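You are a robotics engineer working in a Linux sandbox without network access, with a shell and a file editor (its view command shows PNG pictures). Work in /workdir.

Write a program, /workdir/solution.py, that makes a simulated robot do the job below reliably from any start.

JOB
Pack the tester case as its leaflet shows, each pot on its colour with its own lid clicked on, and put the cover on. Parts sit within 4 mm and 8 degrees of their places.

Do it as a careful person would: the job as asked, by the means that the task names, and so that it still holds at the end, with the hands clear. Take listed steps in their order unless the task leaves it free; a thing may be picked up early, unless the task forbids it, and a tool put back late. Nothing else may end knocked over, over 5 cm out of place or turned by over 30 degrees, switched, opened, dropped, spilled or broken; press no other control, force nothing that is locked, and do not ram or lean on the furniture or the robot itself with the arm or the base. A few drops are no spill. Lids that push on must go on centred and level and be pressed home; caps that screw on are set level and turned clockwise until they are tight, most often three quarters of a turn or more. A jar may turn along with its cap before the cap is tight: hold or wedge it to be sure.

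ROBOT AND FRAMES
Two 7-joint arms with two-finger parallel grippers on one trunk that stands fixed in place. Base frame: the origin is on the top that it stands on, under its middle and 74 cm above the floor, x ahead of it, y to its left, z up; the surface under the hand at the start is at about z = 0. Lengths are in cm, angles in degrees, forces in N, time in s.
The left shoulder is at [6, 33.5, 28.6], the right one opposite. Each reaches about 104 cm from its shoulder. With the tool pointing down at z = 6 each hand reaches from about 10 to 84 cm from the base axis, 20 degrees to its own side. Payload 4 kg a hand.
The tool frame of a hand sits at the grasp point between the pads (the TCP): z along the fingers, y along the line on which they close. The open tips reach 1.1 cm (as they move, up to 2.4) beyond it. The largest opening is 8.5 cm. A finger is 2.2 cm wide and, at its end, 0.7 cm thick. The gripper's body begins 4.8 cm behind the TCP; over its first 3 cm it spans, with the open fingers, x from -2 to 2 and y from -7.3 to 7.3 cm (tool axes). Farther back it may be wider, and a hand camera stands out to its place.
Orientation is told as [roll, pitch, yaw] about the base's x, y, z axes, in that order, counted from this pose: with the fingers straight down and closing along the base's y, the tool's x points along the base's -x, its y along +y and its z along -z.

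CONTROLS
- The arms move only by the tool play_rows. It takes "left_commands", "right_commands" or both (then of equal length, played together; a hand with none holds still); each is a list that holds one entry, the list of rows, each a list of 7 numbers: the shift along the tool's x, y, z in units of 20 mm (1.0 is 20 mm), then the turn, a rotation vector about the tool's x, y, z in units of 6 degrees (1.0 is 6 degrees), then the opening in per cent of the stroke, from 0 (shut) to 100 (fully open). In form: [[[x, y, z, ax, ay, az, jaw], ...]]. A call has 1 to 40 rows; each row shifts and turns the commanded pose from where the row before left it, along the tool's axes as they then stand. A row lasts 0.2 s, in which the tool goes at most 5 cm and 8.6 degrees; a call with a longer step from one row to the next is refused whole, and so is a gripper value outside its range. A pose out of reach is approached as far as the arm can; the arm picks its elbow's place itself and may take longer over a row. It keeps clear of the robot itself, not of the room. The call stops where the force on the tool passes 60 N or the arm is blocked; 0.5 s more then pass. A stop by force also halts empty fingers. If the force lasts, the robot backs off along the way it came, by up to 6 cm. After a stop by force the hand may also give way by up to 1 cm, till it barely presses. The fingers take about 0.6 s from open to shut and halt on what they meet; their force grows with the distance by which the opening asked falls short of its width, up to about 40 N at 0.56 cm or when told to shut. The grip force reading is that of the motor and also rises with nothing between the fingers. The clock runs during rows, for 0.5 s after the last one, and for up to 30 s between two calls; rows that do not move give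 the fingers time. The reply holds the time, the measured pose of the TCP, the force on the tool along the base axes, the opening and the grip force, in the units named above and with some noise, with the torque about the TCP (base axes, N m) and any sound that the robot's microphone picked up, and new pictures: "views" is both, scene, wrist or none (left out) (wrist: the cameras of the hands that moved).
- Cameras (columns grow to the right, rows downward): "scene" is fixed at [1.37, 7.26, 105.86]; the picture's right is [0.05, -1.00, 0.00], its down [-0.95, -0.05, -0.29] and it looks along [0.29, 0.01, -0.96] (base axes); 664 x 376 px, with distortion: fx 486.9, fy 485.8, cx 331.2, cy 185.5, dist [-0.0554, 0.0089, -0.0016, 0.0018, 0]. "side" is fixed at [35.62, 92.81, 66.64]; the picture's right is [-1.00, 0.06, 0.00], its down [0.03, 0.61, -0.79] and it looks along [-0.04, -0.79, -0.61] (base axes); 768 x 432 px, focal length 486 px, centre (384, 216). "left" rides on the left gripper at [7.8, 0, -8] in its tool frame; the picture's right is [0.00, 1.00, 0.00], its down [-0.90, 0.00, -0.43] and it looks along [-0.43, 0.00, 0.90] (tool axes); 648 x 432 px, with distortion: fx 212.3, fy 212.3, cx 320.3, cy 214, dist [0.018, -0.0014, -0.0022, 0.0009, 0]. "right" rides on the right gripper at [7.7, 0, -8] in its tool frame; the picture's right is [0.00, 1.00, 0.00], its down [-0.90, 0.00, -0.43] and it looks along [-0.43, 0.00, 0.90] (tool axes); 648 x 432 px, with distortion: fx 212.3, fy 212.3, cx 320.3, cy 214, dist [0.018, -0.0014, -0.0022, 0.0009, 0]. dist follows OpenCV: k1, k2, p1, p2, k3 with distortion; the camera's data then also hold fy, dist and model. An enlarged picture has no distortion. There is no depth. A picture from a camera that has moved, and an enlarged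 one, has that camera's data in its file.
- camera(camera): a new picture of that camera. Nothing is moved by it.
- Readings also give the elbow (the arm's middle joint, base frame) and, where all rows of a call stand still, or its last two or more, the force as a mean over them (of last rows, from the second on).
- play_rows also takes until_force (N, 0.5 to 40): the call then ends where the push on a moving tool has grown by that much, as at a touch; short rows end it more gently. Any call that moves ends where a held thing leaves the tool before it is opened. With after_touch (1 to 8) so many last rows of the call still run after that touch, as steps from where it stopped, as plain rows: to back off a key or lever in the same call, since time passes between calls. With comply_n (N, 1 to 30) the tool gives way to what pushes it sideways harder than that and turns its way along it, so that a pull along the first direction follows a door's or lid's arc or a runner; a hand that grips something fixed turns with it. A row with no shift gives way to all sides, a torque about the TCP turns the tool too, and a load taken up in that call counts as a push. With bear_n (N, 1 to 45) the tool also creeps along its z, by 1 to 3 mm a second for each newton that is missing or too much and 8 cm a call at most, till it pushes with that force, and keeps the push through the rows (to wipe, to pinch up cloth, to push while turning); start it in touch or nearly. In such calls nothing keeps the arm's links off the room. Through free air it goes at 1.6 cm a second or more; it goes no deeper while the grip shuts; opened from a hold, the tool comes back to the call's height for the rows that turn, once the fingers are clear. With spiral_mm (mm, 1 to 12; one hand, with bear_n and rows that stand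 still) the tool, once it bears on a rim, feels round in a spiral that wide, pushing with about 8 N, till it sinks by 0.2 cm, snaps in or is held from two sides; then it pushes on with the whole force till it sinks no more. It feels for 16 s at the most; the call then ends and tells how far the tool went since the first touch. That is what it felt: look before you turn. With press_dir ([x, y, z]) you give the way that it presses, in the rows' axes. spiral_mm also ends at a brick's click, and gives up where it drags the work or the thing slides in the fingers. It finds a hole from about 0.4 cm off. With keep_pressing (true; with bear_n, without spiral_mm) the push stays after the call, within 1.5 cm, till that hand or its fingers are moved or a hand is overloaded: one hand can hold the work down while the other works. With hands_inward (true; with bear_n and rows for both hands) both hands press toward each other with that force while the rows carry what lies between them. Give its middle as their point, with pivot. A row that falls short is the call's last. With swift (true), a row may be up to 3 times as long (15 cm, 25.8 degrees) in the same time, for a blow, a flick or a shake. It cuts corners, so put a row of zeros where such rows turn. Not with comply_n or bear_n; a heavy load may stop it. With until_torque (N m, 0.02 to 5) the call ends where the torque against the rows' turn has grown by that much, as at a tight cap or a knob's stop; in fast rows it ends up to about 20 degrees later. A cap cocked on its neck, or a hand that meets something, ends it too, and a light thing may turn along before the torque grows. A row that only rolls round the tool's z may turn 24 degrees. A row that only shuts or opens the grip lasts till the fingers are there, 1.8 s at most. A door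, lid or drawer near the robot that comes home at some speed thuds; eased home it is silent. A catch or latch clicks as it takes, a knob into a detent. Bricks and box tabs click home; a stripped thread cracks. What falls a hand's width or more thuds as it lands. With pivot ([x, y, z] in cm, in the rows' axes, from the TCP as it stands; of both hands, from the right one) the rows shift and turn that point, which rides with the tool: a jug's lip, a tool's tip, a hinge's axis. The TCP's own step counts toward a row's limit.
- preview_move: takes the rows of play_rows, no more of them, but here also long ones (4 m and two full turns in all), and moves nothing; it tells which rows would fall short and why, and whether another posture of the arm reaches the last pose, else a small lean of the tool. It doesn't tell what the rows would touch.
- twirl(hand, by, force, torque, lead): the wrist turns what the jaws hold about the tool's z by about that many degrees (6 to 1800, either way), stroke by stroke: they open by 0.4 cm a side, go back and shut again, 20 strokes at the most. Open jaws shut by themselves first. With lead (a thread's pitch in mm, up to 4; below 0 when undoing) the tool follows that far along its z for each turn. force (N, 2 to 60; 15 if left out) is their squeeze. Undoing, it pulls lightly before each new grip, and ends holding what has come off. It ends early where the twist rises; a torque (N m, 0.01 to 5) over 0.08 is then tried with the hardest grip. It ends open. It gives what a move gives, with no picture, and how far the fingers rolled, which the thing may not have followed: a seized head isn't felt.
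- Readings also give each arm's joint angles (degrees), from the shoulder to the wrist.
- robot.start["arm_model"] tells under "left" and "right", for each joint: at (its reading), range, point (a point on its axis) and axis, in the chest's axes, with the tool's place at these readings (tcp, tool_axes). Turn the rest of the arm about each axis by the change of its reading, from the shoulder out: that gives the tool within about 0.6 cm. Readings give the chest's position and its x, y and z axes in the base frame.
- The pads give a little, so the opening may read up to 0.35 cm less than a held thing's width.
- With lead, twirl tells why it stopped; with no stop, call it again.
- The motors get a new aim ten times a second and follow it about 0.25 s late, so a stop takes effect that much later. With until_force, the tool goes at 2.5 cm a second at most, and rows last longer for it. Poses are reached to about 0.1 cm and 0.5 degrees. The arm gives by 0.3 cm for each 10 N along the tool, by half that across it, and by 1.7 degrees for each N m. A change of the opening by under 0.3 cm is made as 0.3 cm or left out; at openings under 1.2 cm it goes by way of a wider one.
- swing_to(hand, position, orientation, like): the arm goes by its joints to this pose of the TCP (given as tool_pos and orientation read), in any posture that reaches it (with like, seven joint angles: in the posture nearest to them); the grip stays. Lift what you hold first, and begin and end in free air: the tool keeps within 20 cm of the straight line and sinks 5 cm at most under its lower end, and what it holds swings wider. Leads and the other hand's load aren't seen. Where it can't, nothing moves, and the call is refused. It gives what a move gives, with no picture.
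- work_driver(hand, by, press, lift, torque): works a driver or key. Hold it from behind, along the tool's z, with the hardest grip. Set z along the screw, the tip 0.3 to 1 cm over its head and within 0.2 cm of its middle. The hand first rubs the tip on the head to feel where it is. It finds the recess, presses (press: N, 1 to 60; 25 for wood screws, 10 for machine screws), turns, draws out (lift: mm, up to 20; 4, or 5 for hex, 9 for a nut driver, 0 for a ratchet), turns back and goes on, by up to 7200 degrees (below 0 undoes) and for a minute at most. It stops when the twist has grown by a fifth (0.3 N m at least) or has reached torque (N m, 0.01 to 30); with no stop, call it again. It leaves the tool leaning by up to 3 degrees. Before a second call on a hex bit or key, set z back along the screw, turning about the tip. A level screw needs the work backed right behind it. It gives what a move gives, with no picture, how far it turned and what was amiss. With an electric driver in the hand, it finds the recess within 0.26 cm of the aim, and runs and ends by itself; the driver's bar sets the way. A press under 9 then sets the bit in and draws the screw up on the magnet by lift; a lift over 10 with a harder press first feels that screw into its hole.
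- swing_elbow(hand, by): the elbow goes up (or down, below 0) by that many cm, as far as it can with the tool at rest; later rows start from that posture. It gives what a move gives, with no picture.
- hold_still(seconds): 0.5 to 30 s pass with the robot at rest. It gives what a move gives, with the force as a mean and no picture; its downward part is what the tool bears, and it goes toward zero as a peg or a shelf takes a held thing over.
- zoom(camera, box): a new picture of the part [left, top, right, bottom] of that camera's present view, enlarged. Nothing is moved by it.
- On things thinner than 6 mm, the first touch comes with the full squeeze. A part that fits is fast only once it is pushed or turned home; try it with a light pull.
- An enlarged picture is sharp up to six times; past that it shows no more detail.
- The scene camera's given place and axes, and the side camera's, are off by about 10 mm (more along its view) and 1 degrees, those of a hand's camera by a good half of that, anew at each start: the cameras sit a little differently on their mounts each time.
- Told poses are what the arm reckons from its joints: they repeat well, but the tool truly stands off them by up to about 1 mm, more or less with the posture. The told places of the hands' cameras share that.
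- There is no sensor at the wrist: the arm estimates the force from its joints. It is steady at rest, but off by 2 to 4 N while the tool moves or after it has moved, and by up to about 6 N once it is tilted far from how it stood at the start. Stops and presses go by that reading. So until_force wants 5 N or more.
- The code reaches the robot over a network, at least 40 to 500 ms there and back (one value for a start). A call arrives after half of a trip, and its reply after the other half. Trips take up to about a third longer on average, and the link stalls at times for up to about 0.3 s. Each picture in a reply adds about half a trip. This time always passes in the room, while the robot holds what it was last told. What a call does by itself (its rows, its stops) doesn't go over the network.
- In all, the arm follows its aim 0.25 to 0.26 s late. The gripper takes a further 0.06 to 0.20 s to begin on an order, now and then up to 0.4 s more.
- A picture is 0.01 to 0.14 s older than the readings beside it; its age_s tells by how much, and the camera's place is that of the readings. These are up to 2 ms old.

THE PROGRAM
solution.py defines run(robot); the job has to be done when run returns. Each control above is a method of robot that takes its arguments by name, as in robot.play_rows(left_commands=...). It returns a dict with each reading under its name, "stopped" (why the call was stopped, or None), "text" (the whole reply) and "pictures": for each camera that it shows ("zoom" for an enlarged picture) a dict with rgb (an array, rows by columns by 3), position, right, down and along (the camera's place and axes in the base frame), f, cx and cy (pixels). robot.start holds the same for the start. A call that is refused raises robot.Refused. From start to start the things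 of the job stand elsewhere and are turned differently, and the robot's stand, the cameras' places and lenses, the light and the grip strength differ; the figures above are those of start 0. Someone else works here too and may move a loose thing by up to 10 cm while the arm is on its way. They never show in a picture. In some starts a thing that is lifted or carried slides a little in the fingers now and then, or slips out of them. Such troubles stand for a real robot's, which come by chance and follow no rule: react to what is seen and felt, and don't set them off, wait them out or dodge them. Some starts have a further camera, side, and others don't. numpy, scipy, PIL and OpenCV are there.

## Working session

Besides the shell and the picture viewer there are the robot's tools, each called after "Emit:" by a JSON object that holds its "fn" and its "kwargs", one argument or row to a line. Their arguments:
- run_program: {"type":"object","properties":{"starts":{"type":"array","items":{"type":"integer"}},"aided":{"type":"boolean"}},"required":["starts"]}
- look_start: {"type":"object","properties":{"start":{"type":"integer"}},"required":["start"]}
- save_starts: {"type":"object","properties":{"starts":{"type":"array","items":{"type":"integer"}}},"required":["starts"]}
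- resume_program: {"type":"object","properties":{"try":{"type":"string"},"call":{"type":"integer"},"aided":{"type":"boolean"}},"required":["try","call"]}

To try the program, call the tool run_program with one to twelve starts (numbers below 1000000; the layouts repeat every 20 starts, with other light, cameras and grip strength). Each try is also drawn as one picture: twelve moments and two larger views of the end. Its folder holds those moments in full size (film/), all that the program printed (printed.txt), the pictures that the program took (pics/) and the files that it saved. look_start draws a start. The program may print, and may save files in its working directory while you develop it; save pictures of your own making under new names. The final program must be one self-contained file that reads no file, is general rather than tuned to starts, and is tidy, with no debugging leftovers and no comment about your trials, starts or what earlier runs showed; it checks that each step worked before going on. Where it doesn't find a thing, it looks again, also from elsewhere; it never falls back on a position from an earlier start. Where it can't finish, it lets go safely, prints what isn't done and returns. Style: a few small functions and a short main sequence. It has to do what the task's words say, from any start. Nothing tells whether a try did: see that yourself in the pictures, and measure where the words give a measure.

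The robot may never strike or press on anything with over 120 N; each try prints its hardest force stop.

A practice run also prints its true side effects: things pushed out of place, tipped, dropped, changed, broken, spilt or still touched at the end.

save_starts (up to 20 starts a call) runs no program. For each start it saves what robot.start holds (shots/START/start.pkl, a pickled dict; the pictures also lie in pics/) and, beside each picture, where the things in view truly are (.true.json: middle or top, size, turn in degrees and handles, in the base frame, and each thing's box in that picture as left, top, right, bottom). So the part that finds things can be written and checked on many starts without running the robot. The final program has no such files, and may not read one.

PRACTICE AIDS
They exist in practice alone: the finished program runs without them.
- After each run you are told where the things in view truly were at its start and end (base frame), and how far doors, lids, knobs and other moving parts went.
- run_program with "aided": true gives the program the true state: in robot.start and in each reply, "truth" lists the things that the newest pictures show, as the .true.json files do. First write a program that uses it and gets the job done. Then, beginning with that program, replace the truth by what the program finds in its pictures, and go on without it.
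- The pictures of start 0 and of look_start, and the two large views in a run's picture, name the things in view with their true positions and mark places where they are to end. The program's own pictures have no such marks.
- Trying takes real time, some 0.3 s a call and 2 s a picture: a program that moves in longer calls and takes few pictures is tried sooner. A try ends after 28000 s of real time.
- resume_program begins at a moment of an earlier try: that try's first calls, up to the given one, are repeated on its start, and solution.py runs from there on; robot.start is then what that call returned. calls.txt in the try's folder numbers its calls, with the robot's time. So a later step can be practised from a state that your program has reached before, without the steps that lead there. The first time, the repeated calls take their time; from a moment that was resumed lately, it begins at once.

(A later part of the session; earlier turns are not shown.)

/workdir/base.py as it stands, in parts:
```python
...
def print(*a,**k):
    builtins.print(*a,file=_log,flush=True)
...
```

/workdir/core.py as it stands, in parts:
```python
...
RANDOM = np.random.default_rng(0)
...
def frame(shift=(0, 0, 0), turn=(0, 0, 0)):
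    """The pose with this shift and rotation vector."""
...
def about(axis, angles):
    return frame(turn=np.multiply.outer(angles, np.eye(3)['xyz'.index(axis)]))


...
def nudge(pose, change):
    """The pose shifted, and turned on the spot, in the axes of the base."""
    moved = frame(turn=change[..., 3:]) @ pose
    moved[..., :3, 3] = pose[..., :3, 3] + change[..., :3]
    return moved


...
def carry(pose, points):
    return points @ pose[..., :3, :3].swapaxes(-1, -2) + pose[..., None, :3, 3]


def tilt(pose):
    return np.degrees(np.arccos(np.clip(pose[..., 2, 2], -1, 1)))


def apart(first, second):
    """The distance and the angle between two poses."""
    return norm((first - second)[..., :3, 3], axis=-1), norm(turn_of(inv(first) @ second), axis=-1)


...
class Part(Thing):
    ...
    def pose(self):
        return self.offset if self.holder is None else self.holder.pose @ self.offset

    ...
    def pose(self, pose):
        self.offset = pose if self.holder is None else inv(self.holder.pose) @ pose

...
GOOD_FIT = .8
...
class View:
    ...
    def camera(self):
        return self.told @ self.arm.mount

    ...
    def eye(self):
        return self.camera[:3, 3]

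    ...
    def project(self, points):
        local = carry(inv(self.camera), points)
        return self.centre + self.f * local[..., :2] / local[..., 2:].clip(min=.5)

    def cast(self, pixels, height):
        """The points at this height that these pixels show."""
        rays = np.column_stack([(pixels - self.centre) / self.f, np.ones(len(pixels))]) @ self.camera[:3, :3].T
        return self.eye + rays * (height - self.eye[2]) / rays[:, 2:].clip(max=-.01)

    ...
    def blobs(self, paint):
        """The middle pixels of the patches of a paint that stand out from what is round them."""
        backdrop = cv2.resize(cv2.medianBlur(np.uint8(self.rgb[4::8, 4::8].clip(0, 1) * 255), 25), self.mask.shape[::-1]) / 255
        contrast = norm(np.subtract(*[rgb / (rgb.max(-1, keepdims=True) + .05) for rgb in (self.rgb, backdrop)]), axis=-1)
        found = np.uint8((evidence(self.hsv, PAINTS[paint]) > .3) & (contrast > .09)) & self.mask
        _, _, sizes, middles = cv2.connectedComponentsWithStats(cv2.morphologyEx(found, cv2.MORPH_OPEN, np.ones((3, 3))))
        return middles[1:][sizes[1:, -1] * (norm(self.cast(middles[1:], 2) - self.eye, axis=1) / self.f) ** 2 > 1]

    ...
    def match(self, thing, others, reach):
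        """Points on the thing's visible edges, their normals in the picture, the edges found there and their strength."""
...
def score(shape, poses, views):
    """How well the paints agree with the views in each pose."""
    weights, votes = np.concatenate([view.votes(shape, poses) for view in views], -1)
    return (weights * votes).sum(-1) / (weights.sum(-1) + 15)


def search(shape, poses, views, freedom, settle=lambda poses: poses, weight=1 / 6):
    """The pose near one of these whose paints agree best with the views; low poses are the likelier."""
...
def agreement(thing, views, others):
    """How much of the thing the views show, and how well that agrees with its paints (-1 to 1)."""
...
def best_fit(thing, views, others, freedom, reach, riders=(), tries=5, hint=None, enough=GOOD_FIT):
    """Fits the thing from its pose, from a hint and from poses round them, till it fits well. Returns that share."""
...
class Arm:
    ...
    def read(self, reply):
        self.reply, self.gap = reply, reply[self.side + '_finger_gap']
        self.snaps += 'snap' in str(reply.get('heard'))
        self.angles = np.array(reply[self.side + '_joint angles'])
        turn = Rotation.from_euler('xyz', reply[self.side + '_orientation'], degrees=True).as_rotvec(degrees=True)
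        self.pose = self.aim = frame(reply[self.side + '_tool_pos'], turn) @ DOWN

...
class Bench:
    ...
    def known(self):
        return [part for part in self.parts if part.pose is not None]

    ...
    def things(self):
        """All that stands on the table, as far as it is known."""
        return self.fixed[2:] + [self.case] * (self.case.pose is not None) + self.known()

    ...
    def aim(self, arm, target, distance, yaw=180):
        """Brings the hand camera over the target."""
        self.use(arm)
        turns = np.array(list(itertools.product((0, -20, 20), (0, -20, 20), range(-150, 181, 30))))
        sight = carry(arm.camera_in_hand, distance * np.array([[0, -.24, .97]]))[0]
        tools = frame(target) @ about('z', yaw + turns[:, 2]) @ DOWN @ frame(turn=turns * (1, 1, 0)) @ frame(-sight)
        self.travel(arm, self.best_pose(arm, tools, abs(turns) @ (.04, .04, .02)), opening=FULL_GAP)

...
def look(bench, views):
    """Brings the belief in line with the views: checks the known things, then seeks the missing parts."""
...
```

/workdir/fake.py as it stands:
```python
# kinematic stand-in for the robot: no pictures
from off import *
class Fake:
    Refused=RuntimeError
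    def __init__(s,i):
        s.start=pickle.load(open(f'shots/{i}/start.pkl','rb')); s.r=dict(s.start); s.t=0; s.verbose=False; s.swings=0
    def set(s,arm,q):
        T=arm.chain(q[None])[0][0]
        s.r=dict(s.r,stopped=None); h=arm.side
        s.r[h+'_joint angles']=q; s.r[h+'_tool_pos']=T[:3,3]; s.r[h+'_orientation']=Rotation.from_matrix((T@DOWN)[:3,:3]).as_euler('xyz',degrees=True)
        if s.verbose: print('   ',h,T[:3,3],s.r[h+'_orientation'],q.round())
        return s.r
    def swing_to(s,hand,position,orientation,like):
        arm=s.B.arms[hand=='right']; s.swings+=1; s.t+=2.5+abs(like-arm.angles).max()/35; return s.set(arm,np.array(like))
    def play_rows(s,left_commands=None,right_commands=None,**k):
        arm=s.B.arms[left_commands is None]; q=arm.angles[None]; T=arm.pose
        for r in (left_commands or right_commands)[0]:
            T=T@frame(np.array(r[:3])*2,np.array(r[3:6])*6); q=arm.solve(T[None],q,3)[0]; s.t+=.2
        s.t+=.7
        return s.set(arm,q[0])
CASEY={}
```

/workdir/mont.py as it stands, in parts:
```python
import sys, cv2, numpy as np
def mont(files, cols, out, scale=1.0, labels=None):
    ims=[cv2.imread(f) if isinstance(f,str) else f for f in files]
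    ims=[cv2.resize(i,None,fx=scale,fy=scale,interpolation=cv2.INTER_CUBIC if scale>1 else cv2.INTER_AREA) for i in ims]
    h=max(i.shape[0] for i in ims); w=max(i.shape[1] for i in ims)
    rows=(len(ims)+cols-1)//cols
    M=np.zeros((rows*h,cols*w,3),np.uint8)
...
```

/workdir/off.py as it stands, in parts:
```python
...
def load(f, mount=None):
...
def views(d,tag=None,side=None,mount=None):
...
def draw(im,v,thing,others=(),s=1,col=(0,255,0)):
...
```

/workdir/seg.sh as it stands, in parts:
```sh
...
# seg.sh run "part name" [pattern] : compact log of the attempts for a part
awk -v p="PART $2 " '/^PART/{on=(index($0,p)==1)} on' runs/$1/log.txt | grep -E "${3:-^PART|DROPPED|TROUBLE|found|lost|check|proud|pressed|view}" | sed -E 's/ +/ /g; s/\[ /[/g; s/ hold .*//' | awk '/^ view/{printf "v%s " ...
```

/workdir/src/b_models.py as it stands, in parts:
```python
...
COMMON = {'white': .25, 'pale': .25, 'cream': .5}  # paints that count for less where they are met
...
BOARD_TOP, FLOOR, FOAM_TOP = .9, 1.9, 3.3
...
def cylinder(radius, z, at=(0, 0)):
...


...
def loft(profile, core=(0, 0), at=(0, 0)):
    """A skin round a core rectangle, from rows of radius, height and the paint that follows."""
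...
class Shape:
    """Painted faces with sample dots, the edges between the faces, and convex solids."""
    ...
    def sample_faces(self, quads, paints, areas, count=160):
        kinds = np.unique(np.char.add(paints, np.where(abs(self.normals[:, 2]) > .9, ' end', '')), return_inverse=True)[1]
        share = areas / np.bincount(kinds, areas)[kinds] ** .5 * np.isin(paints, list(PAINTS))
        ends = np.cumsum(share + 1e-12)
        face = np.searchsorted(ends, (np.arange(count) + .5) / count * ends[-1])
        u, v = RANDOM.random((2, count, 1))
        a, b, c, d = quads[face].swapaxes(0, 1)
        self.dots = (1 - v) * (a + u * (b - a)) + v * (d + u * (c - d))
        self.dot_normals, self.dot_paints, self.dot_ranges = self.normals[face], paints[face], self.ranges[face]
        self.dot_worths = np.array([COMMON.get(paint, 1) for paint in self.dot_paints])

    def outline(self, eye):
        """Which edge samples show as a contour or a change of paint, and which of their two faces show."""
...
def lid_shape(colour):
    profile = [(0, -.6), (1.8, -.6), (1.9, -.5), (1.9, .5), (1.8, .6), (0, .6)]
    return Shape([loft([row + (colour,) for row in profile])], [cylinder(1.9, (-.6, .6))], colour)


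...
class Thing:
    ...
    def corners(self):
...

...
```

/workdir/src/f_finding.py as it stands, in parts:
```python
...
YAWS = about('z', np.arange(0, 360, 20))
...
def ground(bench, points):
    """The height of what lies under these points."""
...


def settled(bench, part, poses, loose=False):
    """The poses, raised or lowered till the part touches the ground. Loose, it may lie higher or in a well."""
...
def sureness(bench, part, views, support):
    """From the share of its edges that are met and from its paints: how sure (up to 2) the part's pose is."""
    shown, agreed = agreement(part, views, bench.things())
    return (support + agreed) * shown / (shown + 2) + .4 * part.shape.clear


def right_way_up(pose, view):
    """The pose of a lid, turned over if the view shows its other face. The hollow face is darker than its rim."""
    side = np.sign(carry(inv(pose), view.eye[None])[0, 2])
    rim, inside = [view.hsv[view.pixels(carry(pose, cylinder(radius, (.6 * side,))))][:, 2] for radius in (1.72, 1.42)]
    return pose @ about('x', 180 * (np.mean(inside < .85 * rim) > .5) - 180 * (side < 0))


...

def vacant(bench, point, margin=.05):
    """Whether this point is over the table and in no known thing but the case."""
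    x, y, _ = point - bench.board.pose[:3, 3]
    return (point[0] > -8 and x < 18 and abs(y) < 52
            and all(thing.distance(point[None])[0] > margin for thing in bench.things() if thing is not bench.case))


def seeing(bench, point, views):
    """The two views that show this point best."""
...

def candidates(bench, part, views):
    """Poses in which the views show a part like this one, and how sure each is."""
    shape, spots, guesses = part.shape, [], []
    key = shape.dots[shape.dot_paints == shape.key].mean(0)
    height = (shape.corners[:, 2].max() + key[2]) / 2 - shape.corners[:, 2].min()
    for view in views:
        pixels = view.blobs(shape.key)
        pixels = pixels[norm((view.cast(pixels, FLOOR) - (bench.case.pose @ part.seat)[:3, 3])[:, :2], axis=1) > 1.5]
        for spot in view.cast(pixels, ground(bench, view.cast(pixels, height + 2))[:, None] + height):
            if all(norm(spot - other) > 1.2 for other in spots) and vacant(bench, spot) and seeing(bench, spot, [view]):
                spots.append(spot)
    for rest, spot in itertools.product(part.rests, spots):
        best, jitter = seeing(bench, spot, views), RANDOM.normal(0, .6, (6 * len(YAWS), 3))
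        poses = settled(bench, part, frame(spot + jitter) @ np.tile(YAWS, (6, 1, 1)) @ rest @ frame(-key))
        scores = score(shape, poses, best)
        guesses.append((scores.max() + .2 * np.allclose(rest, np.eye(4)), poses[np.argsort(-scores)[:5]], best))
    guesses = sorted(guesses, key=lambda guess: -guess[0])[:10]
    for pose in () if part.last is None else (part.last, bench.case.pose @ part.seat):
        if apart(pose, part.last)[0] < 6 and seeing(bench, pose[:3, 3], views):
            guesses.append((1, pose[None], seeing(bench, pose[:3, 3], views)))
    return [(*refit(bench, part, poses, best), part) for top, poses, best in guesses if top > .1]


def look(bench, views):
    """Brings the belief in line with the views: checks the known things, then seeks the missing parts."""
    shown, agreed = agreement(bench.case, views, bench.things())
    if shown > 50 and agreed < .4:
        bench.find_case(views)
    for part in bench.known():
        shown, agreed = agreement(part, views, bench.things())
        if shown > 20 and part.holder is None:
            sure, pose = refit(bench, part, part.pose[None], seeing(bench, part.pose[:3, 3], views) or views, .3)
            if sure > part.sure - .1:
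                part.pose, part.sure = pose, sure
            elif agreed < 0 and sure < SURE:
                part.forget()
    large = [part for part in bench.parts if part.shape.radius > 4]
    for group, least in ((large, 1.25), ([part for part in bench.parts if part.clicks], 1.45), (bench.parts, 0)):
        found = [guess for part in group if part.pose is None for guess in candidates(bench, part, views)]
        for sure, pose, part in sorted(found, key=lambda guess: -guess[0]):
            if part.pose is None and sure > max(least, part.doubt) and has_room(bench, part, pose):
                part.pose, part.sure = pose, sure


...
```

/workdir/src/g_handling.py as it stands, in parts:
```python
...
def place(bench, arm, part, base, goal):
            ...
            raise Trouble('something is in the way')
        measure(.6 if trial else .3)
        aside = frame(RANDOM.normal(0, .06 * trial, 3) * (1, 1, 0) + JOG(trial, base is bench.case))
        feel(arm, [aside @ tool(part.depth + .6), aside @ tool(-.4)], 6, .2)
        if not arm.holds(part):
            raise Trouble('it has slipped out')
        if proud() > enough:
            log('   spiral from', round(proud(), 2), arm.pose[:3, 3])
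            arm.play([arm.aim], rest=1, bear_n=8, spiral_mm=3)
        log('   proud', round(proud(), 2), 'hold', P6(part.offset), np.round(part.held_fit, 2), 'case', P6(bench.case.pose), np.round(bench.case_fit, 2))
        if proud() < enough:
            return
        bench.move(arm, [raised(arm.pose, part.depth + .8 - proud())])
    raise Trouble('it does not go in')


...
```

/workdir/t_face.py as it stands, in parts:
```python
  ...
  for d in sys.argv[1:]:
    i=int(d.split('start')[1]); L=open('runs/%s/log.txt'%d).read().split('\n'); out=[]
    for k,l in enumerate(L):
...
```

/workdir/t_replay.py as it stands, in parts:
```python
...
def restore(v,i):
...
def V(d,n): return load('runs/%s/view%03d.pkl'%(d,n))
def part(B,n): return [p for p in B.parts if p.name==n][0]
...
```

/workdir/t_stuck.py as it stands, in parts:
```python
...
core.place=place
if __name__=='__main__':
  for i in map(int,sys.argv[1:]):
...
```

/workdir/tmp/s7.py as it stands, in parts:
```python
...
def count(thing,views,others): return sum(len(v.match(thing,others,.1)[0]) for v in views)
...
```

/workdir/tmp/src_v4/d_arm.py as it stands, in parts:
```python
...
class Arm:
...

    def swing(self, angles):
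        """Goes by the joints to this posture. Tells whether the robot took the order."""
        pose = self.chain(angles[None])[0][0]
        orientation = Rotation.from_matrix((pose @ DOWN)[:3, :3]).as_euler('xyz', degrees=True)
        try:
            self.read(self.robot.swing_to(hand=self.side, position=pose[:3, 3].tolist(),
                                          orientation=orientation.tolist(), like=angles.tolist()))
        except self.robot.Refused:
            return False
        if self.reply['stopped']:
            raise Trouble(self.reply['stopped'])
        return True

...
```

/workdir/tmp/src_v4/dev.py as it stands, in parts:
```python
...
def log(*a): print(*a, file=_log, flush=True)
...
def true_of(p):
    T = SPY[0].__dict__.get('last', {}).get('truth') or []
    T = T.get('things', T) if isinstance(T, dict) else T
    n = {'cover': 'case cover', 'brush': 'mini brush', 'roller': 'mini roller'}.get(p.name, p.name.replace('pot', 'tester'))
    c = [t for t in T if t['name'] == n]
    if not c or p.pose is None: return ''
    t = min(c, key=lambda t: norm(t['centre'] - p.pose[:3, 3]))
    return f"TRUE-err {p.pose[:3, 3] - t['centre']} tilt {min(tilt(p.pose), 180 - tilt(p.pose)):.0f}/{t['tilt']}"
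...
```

View /workdir/tmp/a.png

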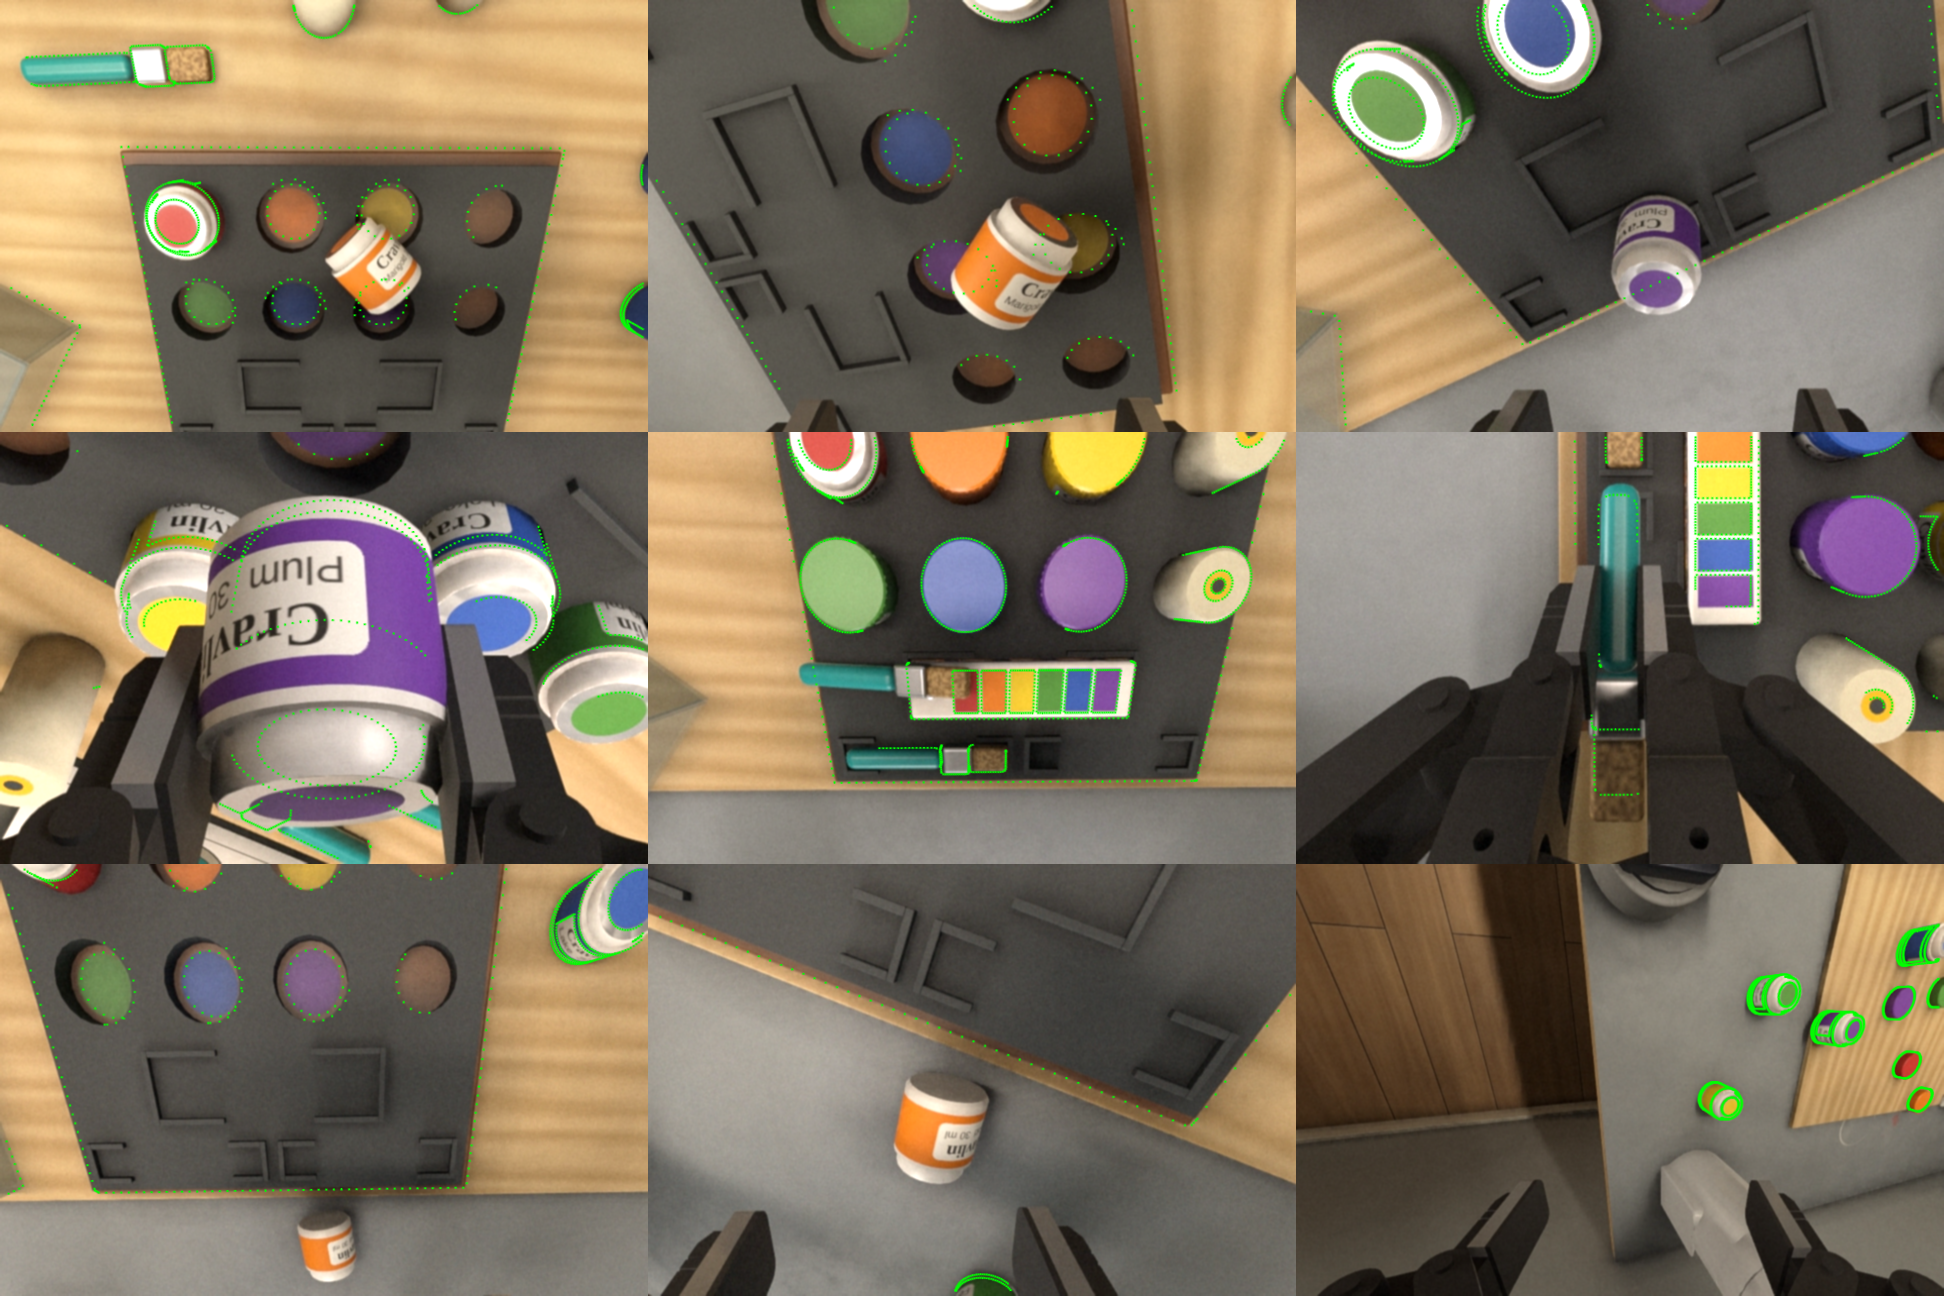

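```bash
cd /workdir && python - <<'EOF'
from t_replay import *
r=pickle.load(open('runs/019_start37/view066.pkl','rb'))
print([t for t in r['truth'] if 'orange tester' in t['name']], len(r['truth']))
EOF
cat > t_drops.py <<'EOF'
# benchmark: first two looks after each injected drop
from t_replay import *
import re,core,multiprocessing as mp
NAMES={'cover':'case cover','brush':'mini brush','roller':'mini roller'}
def cases():
    out=[]
    for d in sorted(os.path.basename(x) for x in glob.glob('runs/0*') if 'DROPPED' in (open(x+'/log.txt').read() if os.path.exists(x+'/log.txt') else '')):
        L=open('runs/%s/log.txt'%d).read().split('\n'); name=None; vs=[]; n=0; close=False
        for l in L:
            if l.startswith('DROPPED'): name=re.match(r'DROPPED (.*) d ',l)[1]; n=0; close=False; vs=[]
            elif l.startswith('  view'): vs.append(int(l.split()[1]))
            elif l.startswith('   look') and name:
                if n==0 or close: out.append((d,name,tuple(vs[-2:] if n==0 else vs[-1:]),'near' if close else 'far'))
                if close: name=None
                n+=1; vs=[]; close=found; found=False
            elif l.startswith('   sight') or 'no grip' in l: name=None
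            if l.startswith('   found %s'%name): found=True
            elif not l.startswith('   found') and not l.startswith('   lost'): found=False
    return out
def setup(c):
    d,name,ns,kind=c; vs=[V(d,n) for n in ns]; B=restore(vs[0],int(d.split('start')[1]))
    ps=[p for p in B.parts if p.name==name and p.pose is None and p.last is not None]
    if not ps: return
    p=ps[0]; p.doubt=1.; p.tries=1
    T=[t for v in vs for t in v.rec['truth'] or [] if t['name']==NAMES.get(name,name.replace('pot','tester'))]
    others=[q.pose[:3,3] for q in B.known() if q.name==name]
    T=[t for t in T if all(norm(o-t['centre'])>1.5 for o in others)]
    for q in B.parts: q.sure=1.5
    return B,p,vs,T[0] if T else None
def one(c):
    s=setup(c)
    if s is None: return ''
    B,p,vs,t=s; t0=time.time(); core.RANDOM=np.random.default_rng(SEED); look(B,vs); dt=time.time()-t0
    head='%s %s %s %s'%(c[0][-2:],c[2][-1],c[3],c[1])
    if t is None: return ('? ' if p.pose is not None else '?none ')+head
    if p.pose is None: return 'MISS %s z %.1f tilt %d'%(head,t['centre'][2],t['tilt'])
    e=p.pose[:3,3]-t['centre']; a=tilt(p.pose); b=t['tilt']
    if c[1] in('roller','brush'): a,b=min(a,180-a),min(b,180-b)
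    ok=norm(e)<(.6 if c[3]=='far' else .4) and abs(a-b)<(12 if c[3]=='far' else 7)
    return '%s %s sure %.2f err %s z %.1f tilt %d/%d %.0fs'%('ok' if ok else 'BAD',head,p.sure,e,t['centre'][2],a,b,dt)
SEED=int(os.environ.get('SEED',0))
if __name__=='__main__':
    C=[c for c in cases() if len(sys.argv)<2 or any(w in '%s:%d %s'%(c[0][-2:],c[2][-1],c[1]) for w in sys.argv[1:])]
    t0=time.time()
    with mp.Pool(2) as P: R=P.map(one,C,1)
    for r in R:
        if r and (len(sys.argv)>1 or not r.startswith(('ok','? '))): print(r)
    print({k:sum(r.startswith(k) for r in R) for k in ('ok','BAD','MISS','? ','?none')},'%.0fs'%(time.time()-t0))
EOF
export OMP_NUM_THREADS=1 OPENBLAS_NUM_THREADS=1; python t_drops.py
```

```text
[{'name': 'orange tester', 'centre': [36.4, 13.7, 5.1], 'size': [3.6, 3.6, 4.0], 'yaw': -46.0, 'tilt': 90, 'foot_top_z': [2.6, 7.6]}] 16
MISS 33 32 far orange pot z 1.8 tilt 90
BAD 33 126 far blue pot sure 1.37 err [-0.16 -0.42 -0.57] z 5.1 tilt 89/90 5s
BAD 33 160 far red lid sure 1.78 err [0.17 0.21 0.4 ] z 5.2 tilt 84/122 5s
MISS 34 36 far orange pot z 4.2 tilt 67
BAD 34 45 far yellow pot sure 1.01 err [-1.53 -1.66 -1.64] z 5.3 tilt 22/0 6s
?none 34 114 far blue lid
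MISS 34 155 near roller z 2.4 tilt 90
MISS 34 181 far swatch book z 2.3 tilt 31
MISS 37 29 far orange pot z 5.1 tilt 90
BAD 37 136 near green lid sure 1.65 err [-0.41 -0.09  0.44] z 1.5 tilt 13/180 2s
MISS 37 195 far roller z 2.4 tilt 91
BAD 40 23 far red pot sure 1.27 err [-1.35 -0.94 -0.98] z 5.3 tilt 16/0 4s
BAD 40 44 far green pot sure 1.32 err [-0.74 -0.45 -0.76] z 5.6 tilt 6/14 5s
BAD 40 59 far purple pot sure 1.02 err [ 0.46 -0.31  0.81] z 5.1 tilt 45/91 4s
BAD 40 270 far swatch book sure 1.22 err [-0.4   0.51 -2.08] z 5.8 tilt 3/47 7s
MISS 40 271 near swatch book z 5.8 tilt 47
MISS 40 293 far cover z 4.7 tilt 3
MISS 41 29 far orange pot z 4.4 tilt 60
BAD 41 66 far purple pot sure 1.22 err [-1.15  0.42 -1.19] z 5.7 tilt 11/18 5s
BAD 41 67 near purple pot sure 1.16 err [-0.79  0.45 -1.14] z 5.7 tilt 2/18 3s
BAD 41 87 near red lid sure 1.06 err [-0.66 -0.17 -0.99] z 2.5 tilt 0/138 2s
BAD 41 118 far orange lid sure 1.85 err [ 0.14 -0.05  1.06] z 4.2 tilt 64/10 31s
BAD 41 188 far brush sure 1.51 err [-0.28 -0.01 -0.93] z 5.0 tilt 4/15 2s
BAD 41 189 near brush sure 1.65 err [ 0.04 -0.54 -0.8 ] z 5.0 tilt 4/15 0s
BAD 42 52 far green pot sure 1.06 err [-0.64  0.02 -0.09] z 4.3 tilt 11/58 5s
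MISS 42 139 far swatch book z 7.0 tilt 0
MISS 42 190 far brush z 5.3 tilt 0
MISS 42 194 near brush z 5.3 tilt 0
BAD 42 212 near cover sure 1.26 err [ 0.27  0.56 -0.72] z 7.1 tilt 3/8 30s
{'ok': 65, 'BAD': 16, 'MISS': 12, '? ': 12, '?none': 1} 241s
```

```bash
cd /workdir && cat > t_crop.py <<'EOF'
from t_drops import *
def crop(c,do=True,size=320):
    B,p,vs,t=setup(c); v=vs[-1]; core.RANDOM=np.random.default_rng(SEED)
    if do: look(B,vs)
    cen=np.array(t['centre']) if t else p.pose[:3,3] if p.pose is not None else p.last[:3,3]
    q=v.project(cen[None])[0]
    if not(0<q[0]<648 and 0<q[1]<432): v=vs[0]; q=v.project(cen[None])[0]
    r=(p.shape.radius+2.5)*v.f/norm(v.eye-cen); s=size/2/r; im=img(v,s)
    if p.pose is not None: draw(im,v,p,B.things(),s)
    im=cv2.warpAffine(im,np.float32([[1,0,size/2-q[0]*s],[0,1,size/2-q[1]*s]]),(size,size))
    cv2.putText(im,'%s:%d %.2f'%(c[0][-2:],c[2][-1],p.sure if p.pose is not None else 0),(3,18),0,.6,(255,255,255),2); return im
if __name__=='__main__':
    C=[c for c in cases() if '%s:%d'%(c[0][-2:],c[2][-1]) in sys.argv[1:]]
    with mp.Pool(2) as P: ims=P.map(crop,C,1)
    n=min(5,len(ims)); ims+=[ims[0]*0]*(-len(ims)%n)
    cv2.imwrite('tmp/a.png',np.vstack([np.hstack(ims[k:k+n]) for k in range(0,len(ims),n)]))
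EOF
export OMP_NUM_THREADS=1 OPENBLAS_NUM_THREADS=1; python t_crop.py 33:160 34:36 34:45 34:114 34:181 37:195 40:23 40:44 40:59 40:293 41:29 41:87 41:118 42:52 42:139
```

```text
(no output)
```

View /workdir/tmp/a.png

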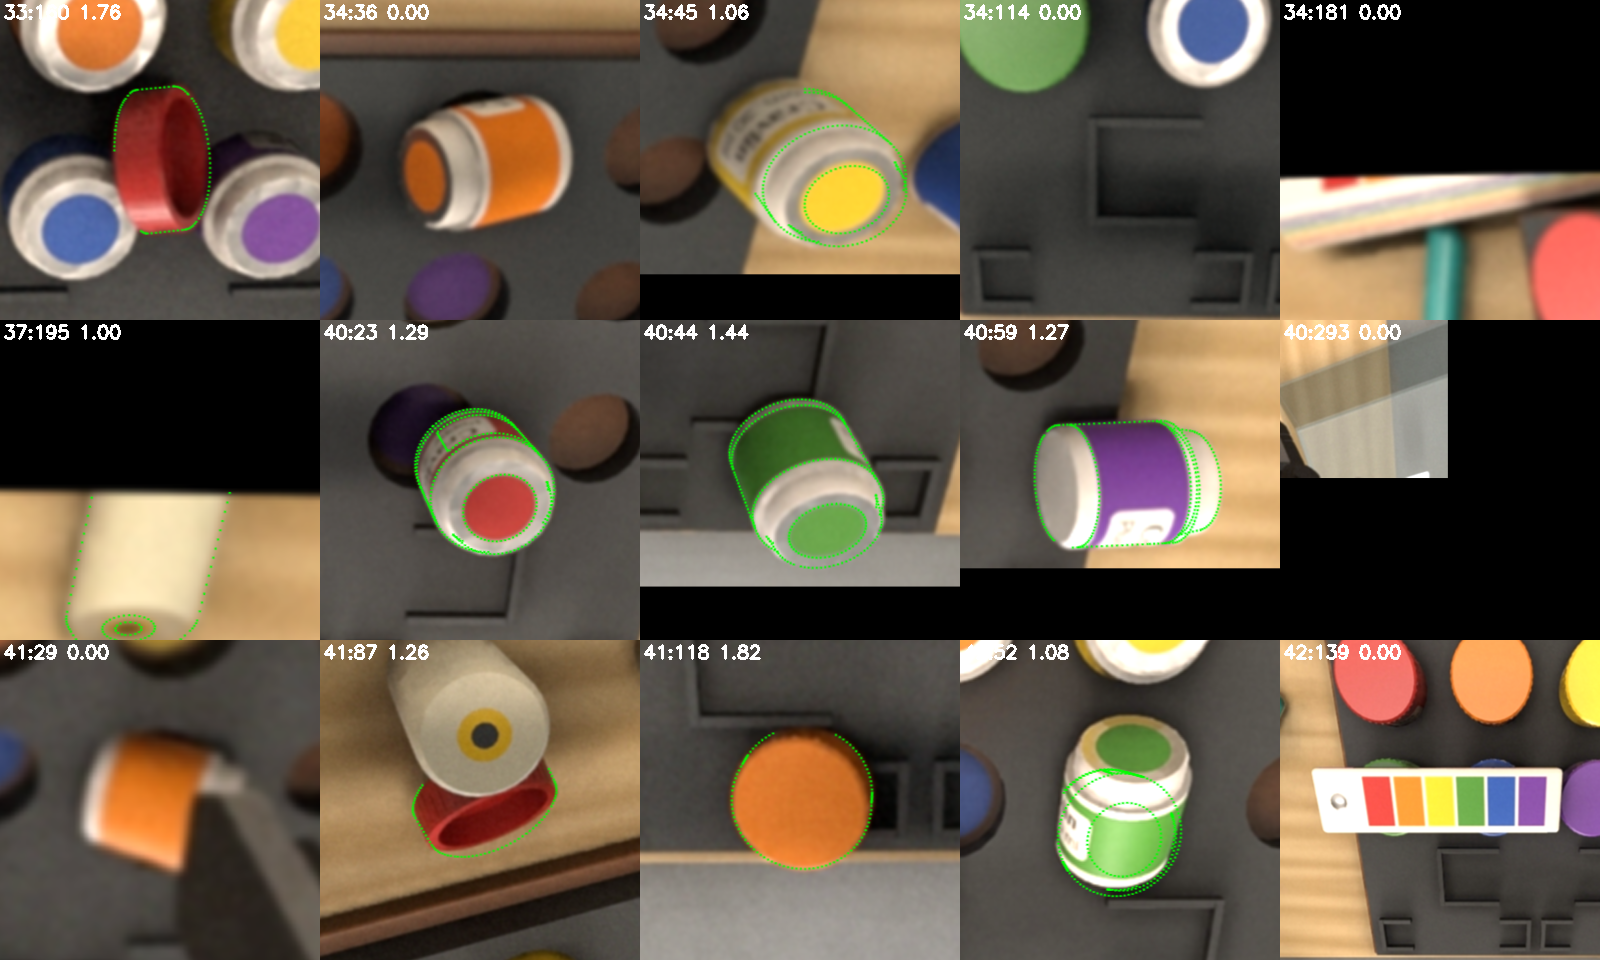

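```bash
cd /workdir && cp -r src tmp/src_v5 && python - <<'EOF'
def sub(f,a,b):
    s=open(f).read(); assert s.count(a)==1,(f,a,s.count(a)); open(f,'w').write(s.replace(a,b))
def cut(f,a,b,new):
    s=open(f).read(); i=s.index(a); j=s.index(b,i); open(f,'w').write(s[:i]+new+s[j:])
F='src/f_finding.py'
sub(F,"    return (support + agreed) * shown","    return (support + min(agreed, 2 * support)) * shown")
cut(F,'def right_way_up','def vacant','''def shows_other_face(lid, view):
    """Whether the view shows the other face of a lid than its pose says. The hollow face is darker than its rim."""
    side = np.sign(carry(inv(lid.pose), view.eye[None])[0, 2])
    rim, inside = [view.hsv[view.pixels(carry(lid.pose, cylinder(radius, (.6 * side,))))][:, 2] for radius in (1.72, 1.42)]
    return (np.mean(inside < .85 * rim) > .5) == (side > 0)


def refit(bench, part, poses, views, spread=1., loose=False):
    """How sure the pose is that fits the views best near these, and that pose. At an edge the part may lean."""
    shape, old, middle = part.shape, part.pose, poses[0, :3, 3]
    rim = (carry(poses[0], shape.corners)[:, None] + cylinder(1.3 * spread, (0,))).reshape(-1, 3)
    heights, loose, turn = ground(bench, rim), loose or ground(bench, middle[None])[0] > BOARD_TOP, 25 / shape.radius
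    uphill = (heights - heights.min()) @ (rim - middle) * (1, 1, 0)
    tip = turn * (loose or uphill.any())
    lean = np.r_[0, 0, 0, np.cross(uphill, (0, 0, 1))] * 2 * tip / (norm(uphill) + .01)
    freedom, results = np.diag([.3, .3, .05 + tip / 100 + loose / 3, tip / 2, tip / 2, turn / 2]), []
    roaming = np.diag([.7, .7, 0, tip * loose, tip * loose, turn])
    roaming[2, :3] = loose * (views[0].eye - middle) / norm(views[0].eye - middle)
    for amount, reach in ((0, 1), (1, 1), (-1, 1), (0, 2.5), (.7, 1.5), (1.3, 1)):
        part.pose = search(shape, nudge(poses, amount * lean), views, roaming * spread,
                           lambda poses: settled(bench, part, poses, loose), -.04 if loose else 1 / 6)
        for _ in range(2):
            support = best_fit(part, views, bench.things(), freedom, max(.3 * reach, shape.radius / 20), tries=2 + 4 * shape.clear)
            if not (part.clicks and shows_other_face(part, views[0])):
                break
            part.pose = part.pose @ about('x', 180)
        results.append((sureness(bench, part, views, support), support, settled(bench, part, part.pose[None], True)[0]))
        if support > GOOD_FIT + .1 * loose or results[0][0] < .4:
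            break
    part.pose = old
    sure, _, pose = max(results, key=lambda result: result[0] + result[1])
    return sure, pose


''')
cut(F,'def candidates','def look(','''def spots_of(bench, part, views):
    """Where the views show the part's key paint, each with the direction to the camera."""
    shape, spots = part.shape, []
    height = (shape.corners[:, 2].max() + shape.mark[2]) / 2 - shape.corners[:, 2].min()
    for view in views:
        pixels = view.blobs(shape.key)
        pixels = pixels[norm((view.cast(pixels, FLOOR) - (bench.case.pose @ part.seat)[:3, 3])[:, :2], axis=1) > 1.5]
        for spot in view.cast(pixels, ground(bench, view.cast(pixels, height + 2))[:, None] + height):
            if all(norm(spot - other) > 1.2 for other, _ in spots) and (part.tries or seeing(bench, spot, [view])):
                spots.append((spot, (view.eye - spot) / norm(view.eye - spot)))
    return spots


def guesses(bench, part, spot, sight):
    """Sets of poses at the spot: one for each way that the part rests and, after a mishap, some any way up."""
    mark = frame(-part.shape.mark)
    for rest in part.rests if vacant(bench, spot) else ():
        places = frame(spot + RANDOM.normal(0, .6, (12 * len(YAWS), 3))) @ np.tile(YAWS, (12, 1, 1))
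        rolls = part.symmetries[RANDOM.integers(len(part.symmetries), size=len(places))]
        yield settled(bench, part, places @ rest @ rolls @ mark), .2 * np.allclose(rest, np.eye(4)), False
    for _ in range(3 if part.tries and vacant(bench, spot + 4 * sight) else 0):
        places = spot + RANDOM.normal(0, .4, (2000, 3)) + RANDOM.uniform(-1, 4, (2000, 1)) * sight
        turns = Rotation.from_quat(RANDOM.normal(size=(2000, 4))).as_rotvec(degrees=True)
        yield settled(bench, part, frame(places, turns) @ mark, True), 0, True


def candidates(bench, part, views):
    """Poses in which the views show a part like this one, and how sure each is."""
    found, ranked = [], []
    for pose in () if part.last is None else (part.last, bench.case.pose @ part.seat):
        if apart(pose, part.last)[0] < 6 and (best := seeing(bench, pose[:3, 3], views)):
            found.append((*refit(bench, part, pose[None], best), part))
    for spot, sight in spots_of(bench, part, views):
        for poses, bonus, loose in guesses(bench, part, spot, sight):
            if best := seeing(bench, spot + 4 * sight * loose, views):
                scores = score(part.shape, poses, best)
                poses = poses[np.argsort(-scores)[:5]]
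                if scores.max() + bonus > .1 and vacant(bench, poses[0, :3, 3], -.3):
                    ranked.append((scores.max() + bonus, poses, best, loose))
    for _, poses, best, loose in sorted(ranked, key=lambda guess: -guess[0])[:10]:
        found.append((*refit(bench, part, poses, best, loose=loose), part))
    return found


''')
M='src/b_models.py'
sub(M,"        self.dot_worths = np.array([COMMON.get(paint, 1) for paint in self.dot_paints])\n","        self.dot_worths = np.array([COMMON.get(paint, 1) for paint in self.dot_paints])\n        self.mark = self.dots[self.dot_paints == self.key].mean(0) if self.key else None\n")
sub(M,"""    profile = [(0, -.6), (1.8, -.6), (1.9, -.5), (1.9, .5), (1.8, .6), (0, .6)]
    return Shape([loft([row + (colour,) for row in profile])], [cylinder(1.9, (-.6, .6))], colour)""",
"""    profile = [(1.6, -.6), (1.8, -.6), (1.9, -.5), (1.9, .5), (1.8, .6), (0, .6)]
    hollow = loft([(0, -.6, colour), (1.6, -.6, 'margin'), (1.61, -.6)])
    return Shape([loft([row + (colour,) for row in profile]), hollow], [cylinder(1.9, (-.6, .6))], colour)""")
sub('src/d_arm.py','''    def swing(self, angles):
        """Goes by the joints to this posture. Tells whether the robot took the order."""''','''    def swing(self, angles, splits=2):
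        """Goes by the joints to this posture, in stages if the robot refuses the whole way. Tells whether it got there."""''')
sub('src/d_arm.py','''        except self.robot.Refused:
            return False''','''        except self.robot.Refused:
            return splits > 0 and all(self.swing(stop, splits - 1) for stop in ((self.angles + angles) / 2, angles))''')
sub('src/g_handling.py',"bear_n=8, spiral_mm=3)","bear_n=8, spiral_mm=3, press_dir=(-arm.aim[2, :3]).tolist())")
EOF
./build.sh; export OMP_NUM_THREADS=1 OPENBLAS_NUM_THREADS=1; timeout 570 python t_drops.py
```

```text
MISS 33 32 far orange pot z 1.8 tilt 90
MISS 34 36 far orange pot z 4.2 tilt 67
BAD 34 45 far yellow pot sure 1.25 err [-0.75 -1.18 -0.01] z 5.3 tilt 39/0 10s
?none 34 114 far blue lid
MISS 34 155 near roller z 2.4 tilt 90
MISS 34 181 far swatch book z 2.3 tilt 31
BAD 34 202 far brush sure 1.40 err [7.31 0.32 2.61] z 1.5 tilt 45/0 7s
BAD 34 211 far brush sure 1.36 err [-0.2   0.77 -0.28] z 2.7 tilt 12/14 7s
MISS 37 29 far orange pot z 5.1 tilt 90
MISS 37 66 near orange pot z 5.1 tilt 90
BAD 37 103 far purple pot sure 1.04 err [1.09 0.56 3.83] z 2.7 tilt 22/90 10s
BAD 37 127 far yellow lid sure 1.87 err [-0.17 -0.12  0.81] z 1.5 tilt 27/0 10s
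MISS 37 195 far roller z 2.4 tilt 91
BAD 37 198 near roller sure 1.05 err [-0.4  -0.01  0.92] z 2.4 tilt 60/89 4s
BAD 37 229 far cover sure 1.77 err [1.76 0.47 6.96] z 7.1 tilt 146/9 23s
BAD 40 291 far cover sure 1.64 err [ 16.71 -12.6   12.88] z 4.8 tilt 148/3 27s
BAD 40 293 far cover sure 1.77 err [ 13.53 -25.99  10.39] z 4.7 tilt 98/3 10s
BAD 40 301 far brush sure 1.44 err [3.96 8.11 2.14] z 1.5 tilt 86/0 18s
BAD 41 87 near red lid sure 1.70 err [ 0.14 -0.09  0.38] z 2.5 tilt 136/138 2s
BAD 41 118 far orange lid sure 1.87 err [ 0.1  -0.05  1.02] z 4.2 tilt 58/10 34s
BAD 41 188 far brush sure 1.50 err [-0.12  0.04 -0.65] z 5.0 tilt 13/15 7s
BAD 42 112 far roller sure 1.35 err [-0.04 -0.24  0.56] z 2.4 tilt 89/90 10s
BAD 42 194 near brush sure 1.28 err [-0.32 -2.04  4.39] z 5.3 tilt 71/0 2s
BAD 42 211 far cover sure 1.70 err [  2.21 -10.88  12.81] z 7.1 tilt 173/8 25s
BAD 42 212 near cover sure 1.67 err [ 9.27 -6.66 11.03] z 7.1 tilt 167/8 16s
{'ok': 69, 'BAD': 17, 'MISS': 7, '? ': 12, '?none': 1} 384s
```

```bash
cd /workdir && cat > t_cand.py <<'EOF'
from t_drops import *
_s=core.sureness; REC={}
def sure(B,p,vs,sup):
    r=_s(B,p,vs,sup); REC[round(r,6)]=(sup,*agreement(p,vs,B.things())); return r
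core.sureness=sure
def go(c):
    B,p,vs,t=setup(c); C=sorted(candidates(B,p,vs),key=lambda g:-g[0]); out=['%s:%d %s truth %s %d'%(c[0][-2:],c[2][-1],c[1],t['centre'],t['tilt'])]
    for s,pose,_ in C[:4]: out.append('   %.2f %s err %s tilt %d'%(s,np.array(REC[round(s,6)]),pose[:3,3]-t['centre'],tilt(pose)))
    v=vs[-1]; cen=np.array(t['centre']); q=v.project(cen[None])[0]; size=400
    if not(0<q[0]<648 and 0<q[1]<432): v=vs[0]; q=v.project(cen[None])[0]
    r=(p.shape.radius+1.5)*v.f/norm(v.eye-cen); s=size/2/r; im=img(v,s)
    if C: p.pose=C[0][1]; draw(im,v,p,B.things(),s)
    return '\n'.join(out),cv2.warpAffine(im,np.float32([[1,0,size/2-q[0]*s],[0,1,size/2-q[1]*s]]),(size,size))
if __name__=='__main__':
    C=[c for c in cases() if '%s:%d'%(c[0][-2:],c[2][-1]) in sys.argv[1:]]
    with mp.Pool(2) as P: R=P.map(go,C,1)
    for r in R: print(r[0])
    ims=[r[1] for r in R]; n=min(4,len(ims)); ims+=[ims[0]*0]*(-len(ims)%n)
    cv2.imwrite('tmp/a.png',np.vstack([np.hstack(ims[k:k+n]) for k in range(0,len(ims),n)]))
EOF
export OMP_NUM_THREADS=1 OPENBLAS_NUM_THREADS=1; python t_cand.py 33:32 34:36 37:29 37:66 34:155 34:45 37:103 37:198
```

```text
33:32 orange pot truth [17.4, 12.3, 1.8] 90
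   0.92 [ 0.39 65.33  0.56] err [1.3  0.88 3.73] tilt 27
   0.88 [ 0.38 65.01  0.53] err [1.84 0.57 4.55] tilt 24
   0.85 [ 0.49 83.11  0.38] err [0.68 0.66 0.18] tilt 0
   0.82 [ 0.39 70.58  0.45] err [1.71 0.44 4.63] tilt 37
34:36 orange pot truth [38.3, 2.8, 4.2] 67
   1.22 [ 0.78 78.93  0.47] err [-0.04  0.13  0.34] tilt 66
   0.90 [ 0.51 72.72  0.42] err [0.75 0.54 2.66] tilt 19
   0.90 [ 0.54 64.54  0.39] err [0.82 0.15 3.56] tilt 19
   0.82 [ 0.51 70.31  0.33] err [0.95 0.95 3.73] tilt 19
34:45 yellow pot truth [34.8, -5.4, 5.3] 0
   1.22 [ 0.73 65.65  0.53] err [-0.65 -1.07  0.17] tilt 40
   1.08 [ 0.59 70.95  0.51] err [-0.38 -0.36  0.72] tilt 29
   1.05 [ 0.65 67.1   0.43] err [-0.73 -1.14 -0.06] tilt 37
   0.98 [ 0.58 70.67  0.43] err [-0.97 -1.58 -1.09] tilt 11
34:155 roller truth [41.3, -12.7, 2.4] 90
   0.95 [ 0.71 22.96  0.32] err [10.16 10.56  4.13] tilt 44
   0.86 [ 0.4  26.27  0.53] err [-2.56  8.22  4.84] tilt 146
   0.86 [ 0.7  17.41  0.26] err [10.99  0.17  3.43] tilt 58
   0.84 [ 0.65 13.76  0.31] err [ 9.82 -1.86  3.85] tilt 84
37:29 orange pot truth [36.4, 13.7, 5.1] 90
   0.89 [ 0.55 66.93  0.36] err [-0.1   0.53  3.11] tilt 9
   0.86 [ 0.54 65.26  0.34] err [-0.08  0.63  3.51] tilt 9
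   0.81 [ 0.55 65.09  0.28] err [-0.09  0.58  3.27] tilt 9
   0.74 [ 0.51 64.89  0.26] err [0.08 0.64 4.06] tilt 9
37:66 orange pot truth [36.4, 13.7, 5.1] 90
   0.92 [ 0.49 34.57  0.48] err [-0.06  1.03  2.27] tilt 19
   0.86 [ 0.41 31.98  0.51] err [-0.88  1.51  2.35] tilt 22
   0.86 [ 0.4  31.98  0.52] err [-0.89  1.53  2.41] tilt 23
   0.86 [ 0.44 33.4   0.47] err [-1.25  1.    1.49] tilt 26
37:103 purple pot truth [29.5, 0.7, 2.7] 90
   1.14 [ 0.66 65.14  0.52] err [1.11 0.58 3.93] tilt 21
   0.97 [ 0.56 64.75  0.44] err [1.13 0.68 4.01] tilt 21
   0.87 [ 0.53 64.76  0.37] err [1.16 0.82 4.14] tilt 19
   0.79 [ 0.49 62.39  0.33] err [ 4.21 -9.03  3.69] tilt 26
37:198 roller truth [52.6, -5.4, 2.4] 91
   1.07 [ 0.68 27.53  0.47] err [-0.43 -0.01  1.04] tilt 60
   0.93 [ 0.63 29.54  0.36] err [-0.6  -0.18  1.69] tilt 123
   0.90 [ 0.54 25.14  0.43] err [-0.42 -4.1   7.22] tilt 99
   0.89 [ 0.54 26.38  0.41] err [ 0.35 -4.45  6.56] tilt 100
```

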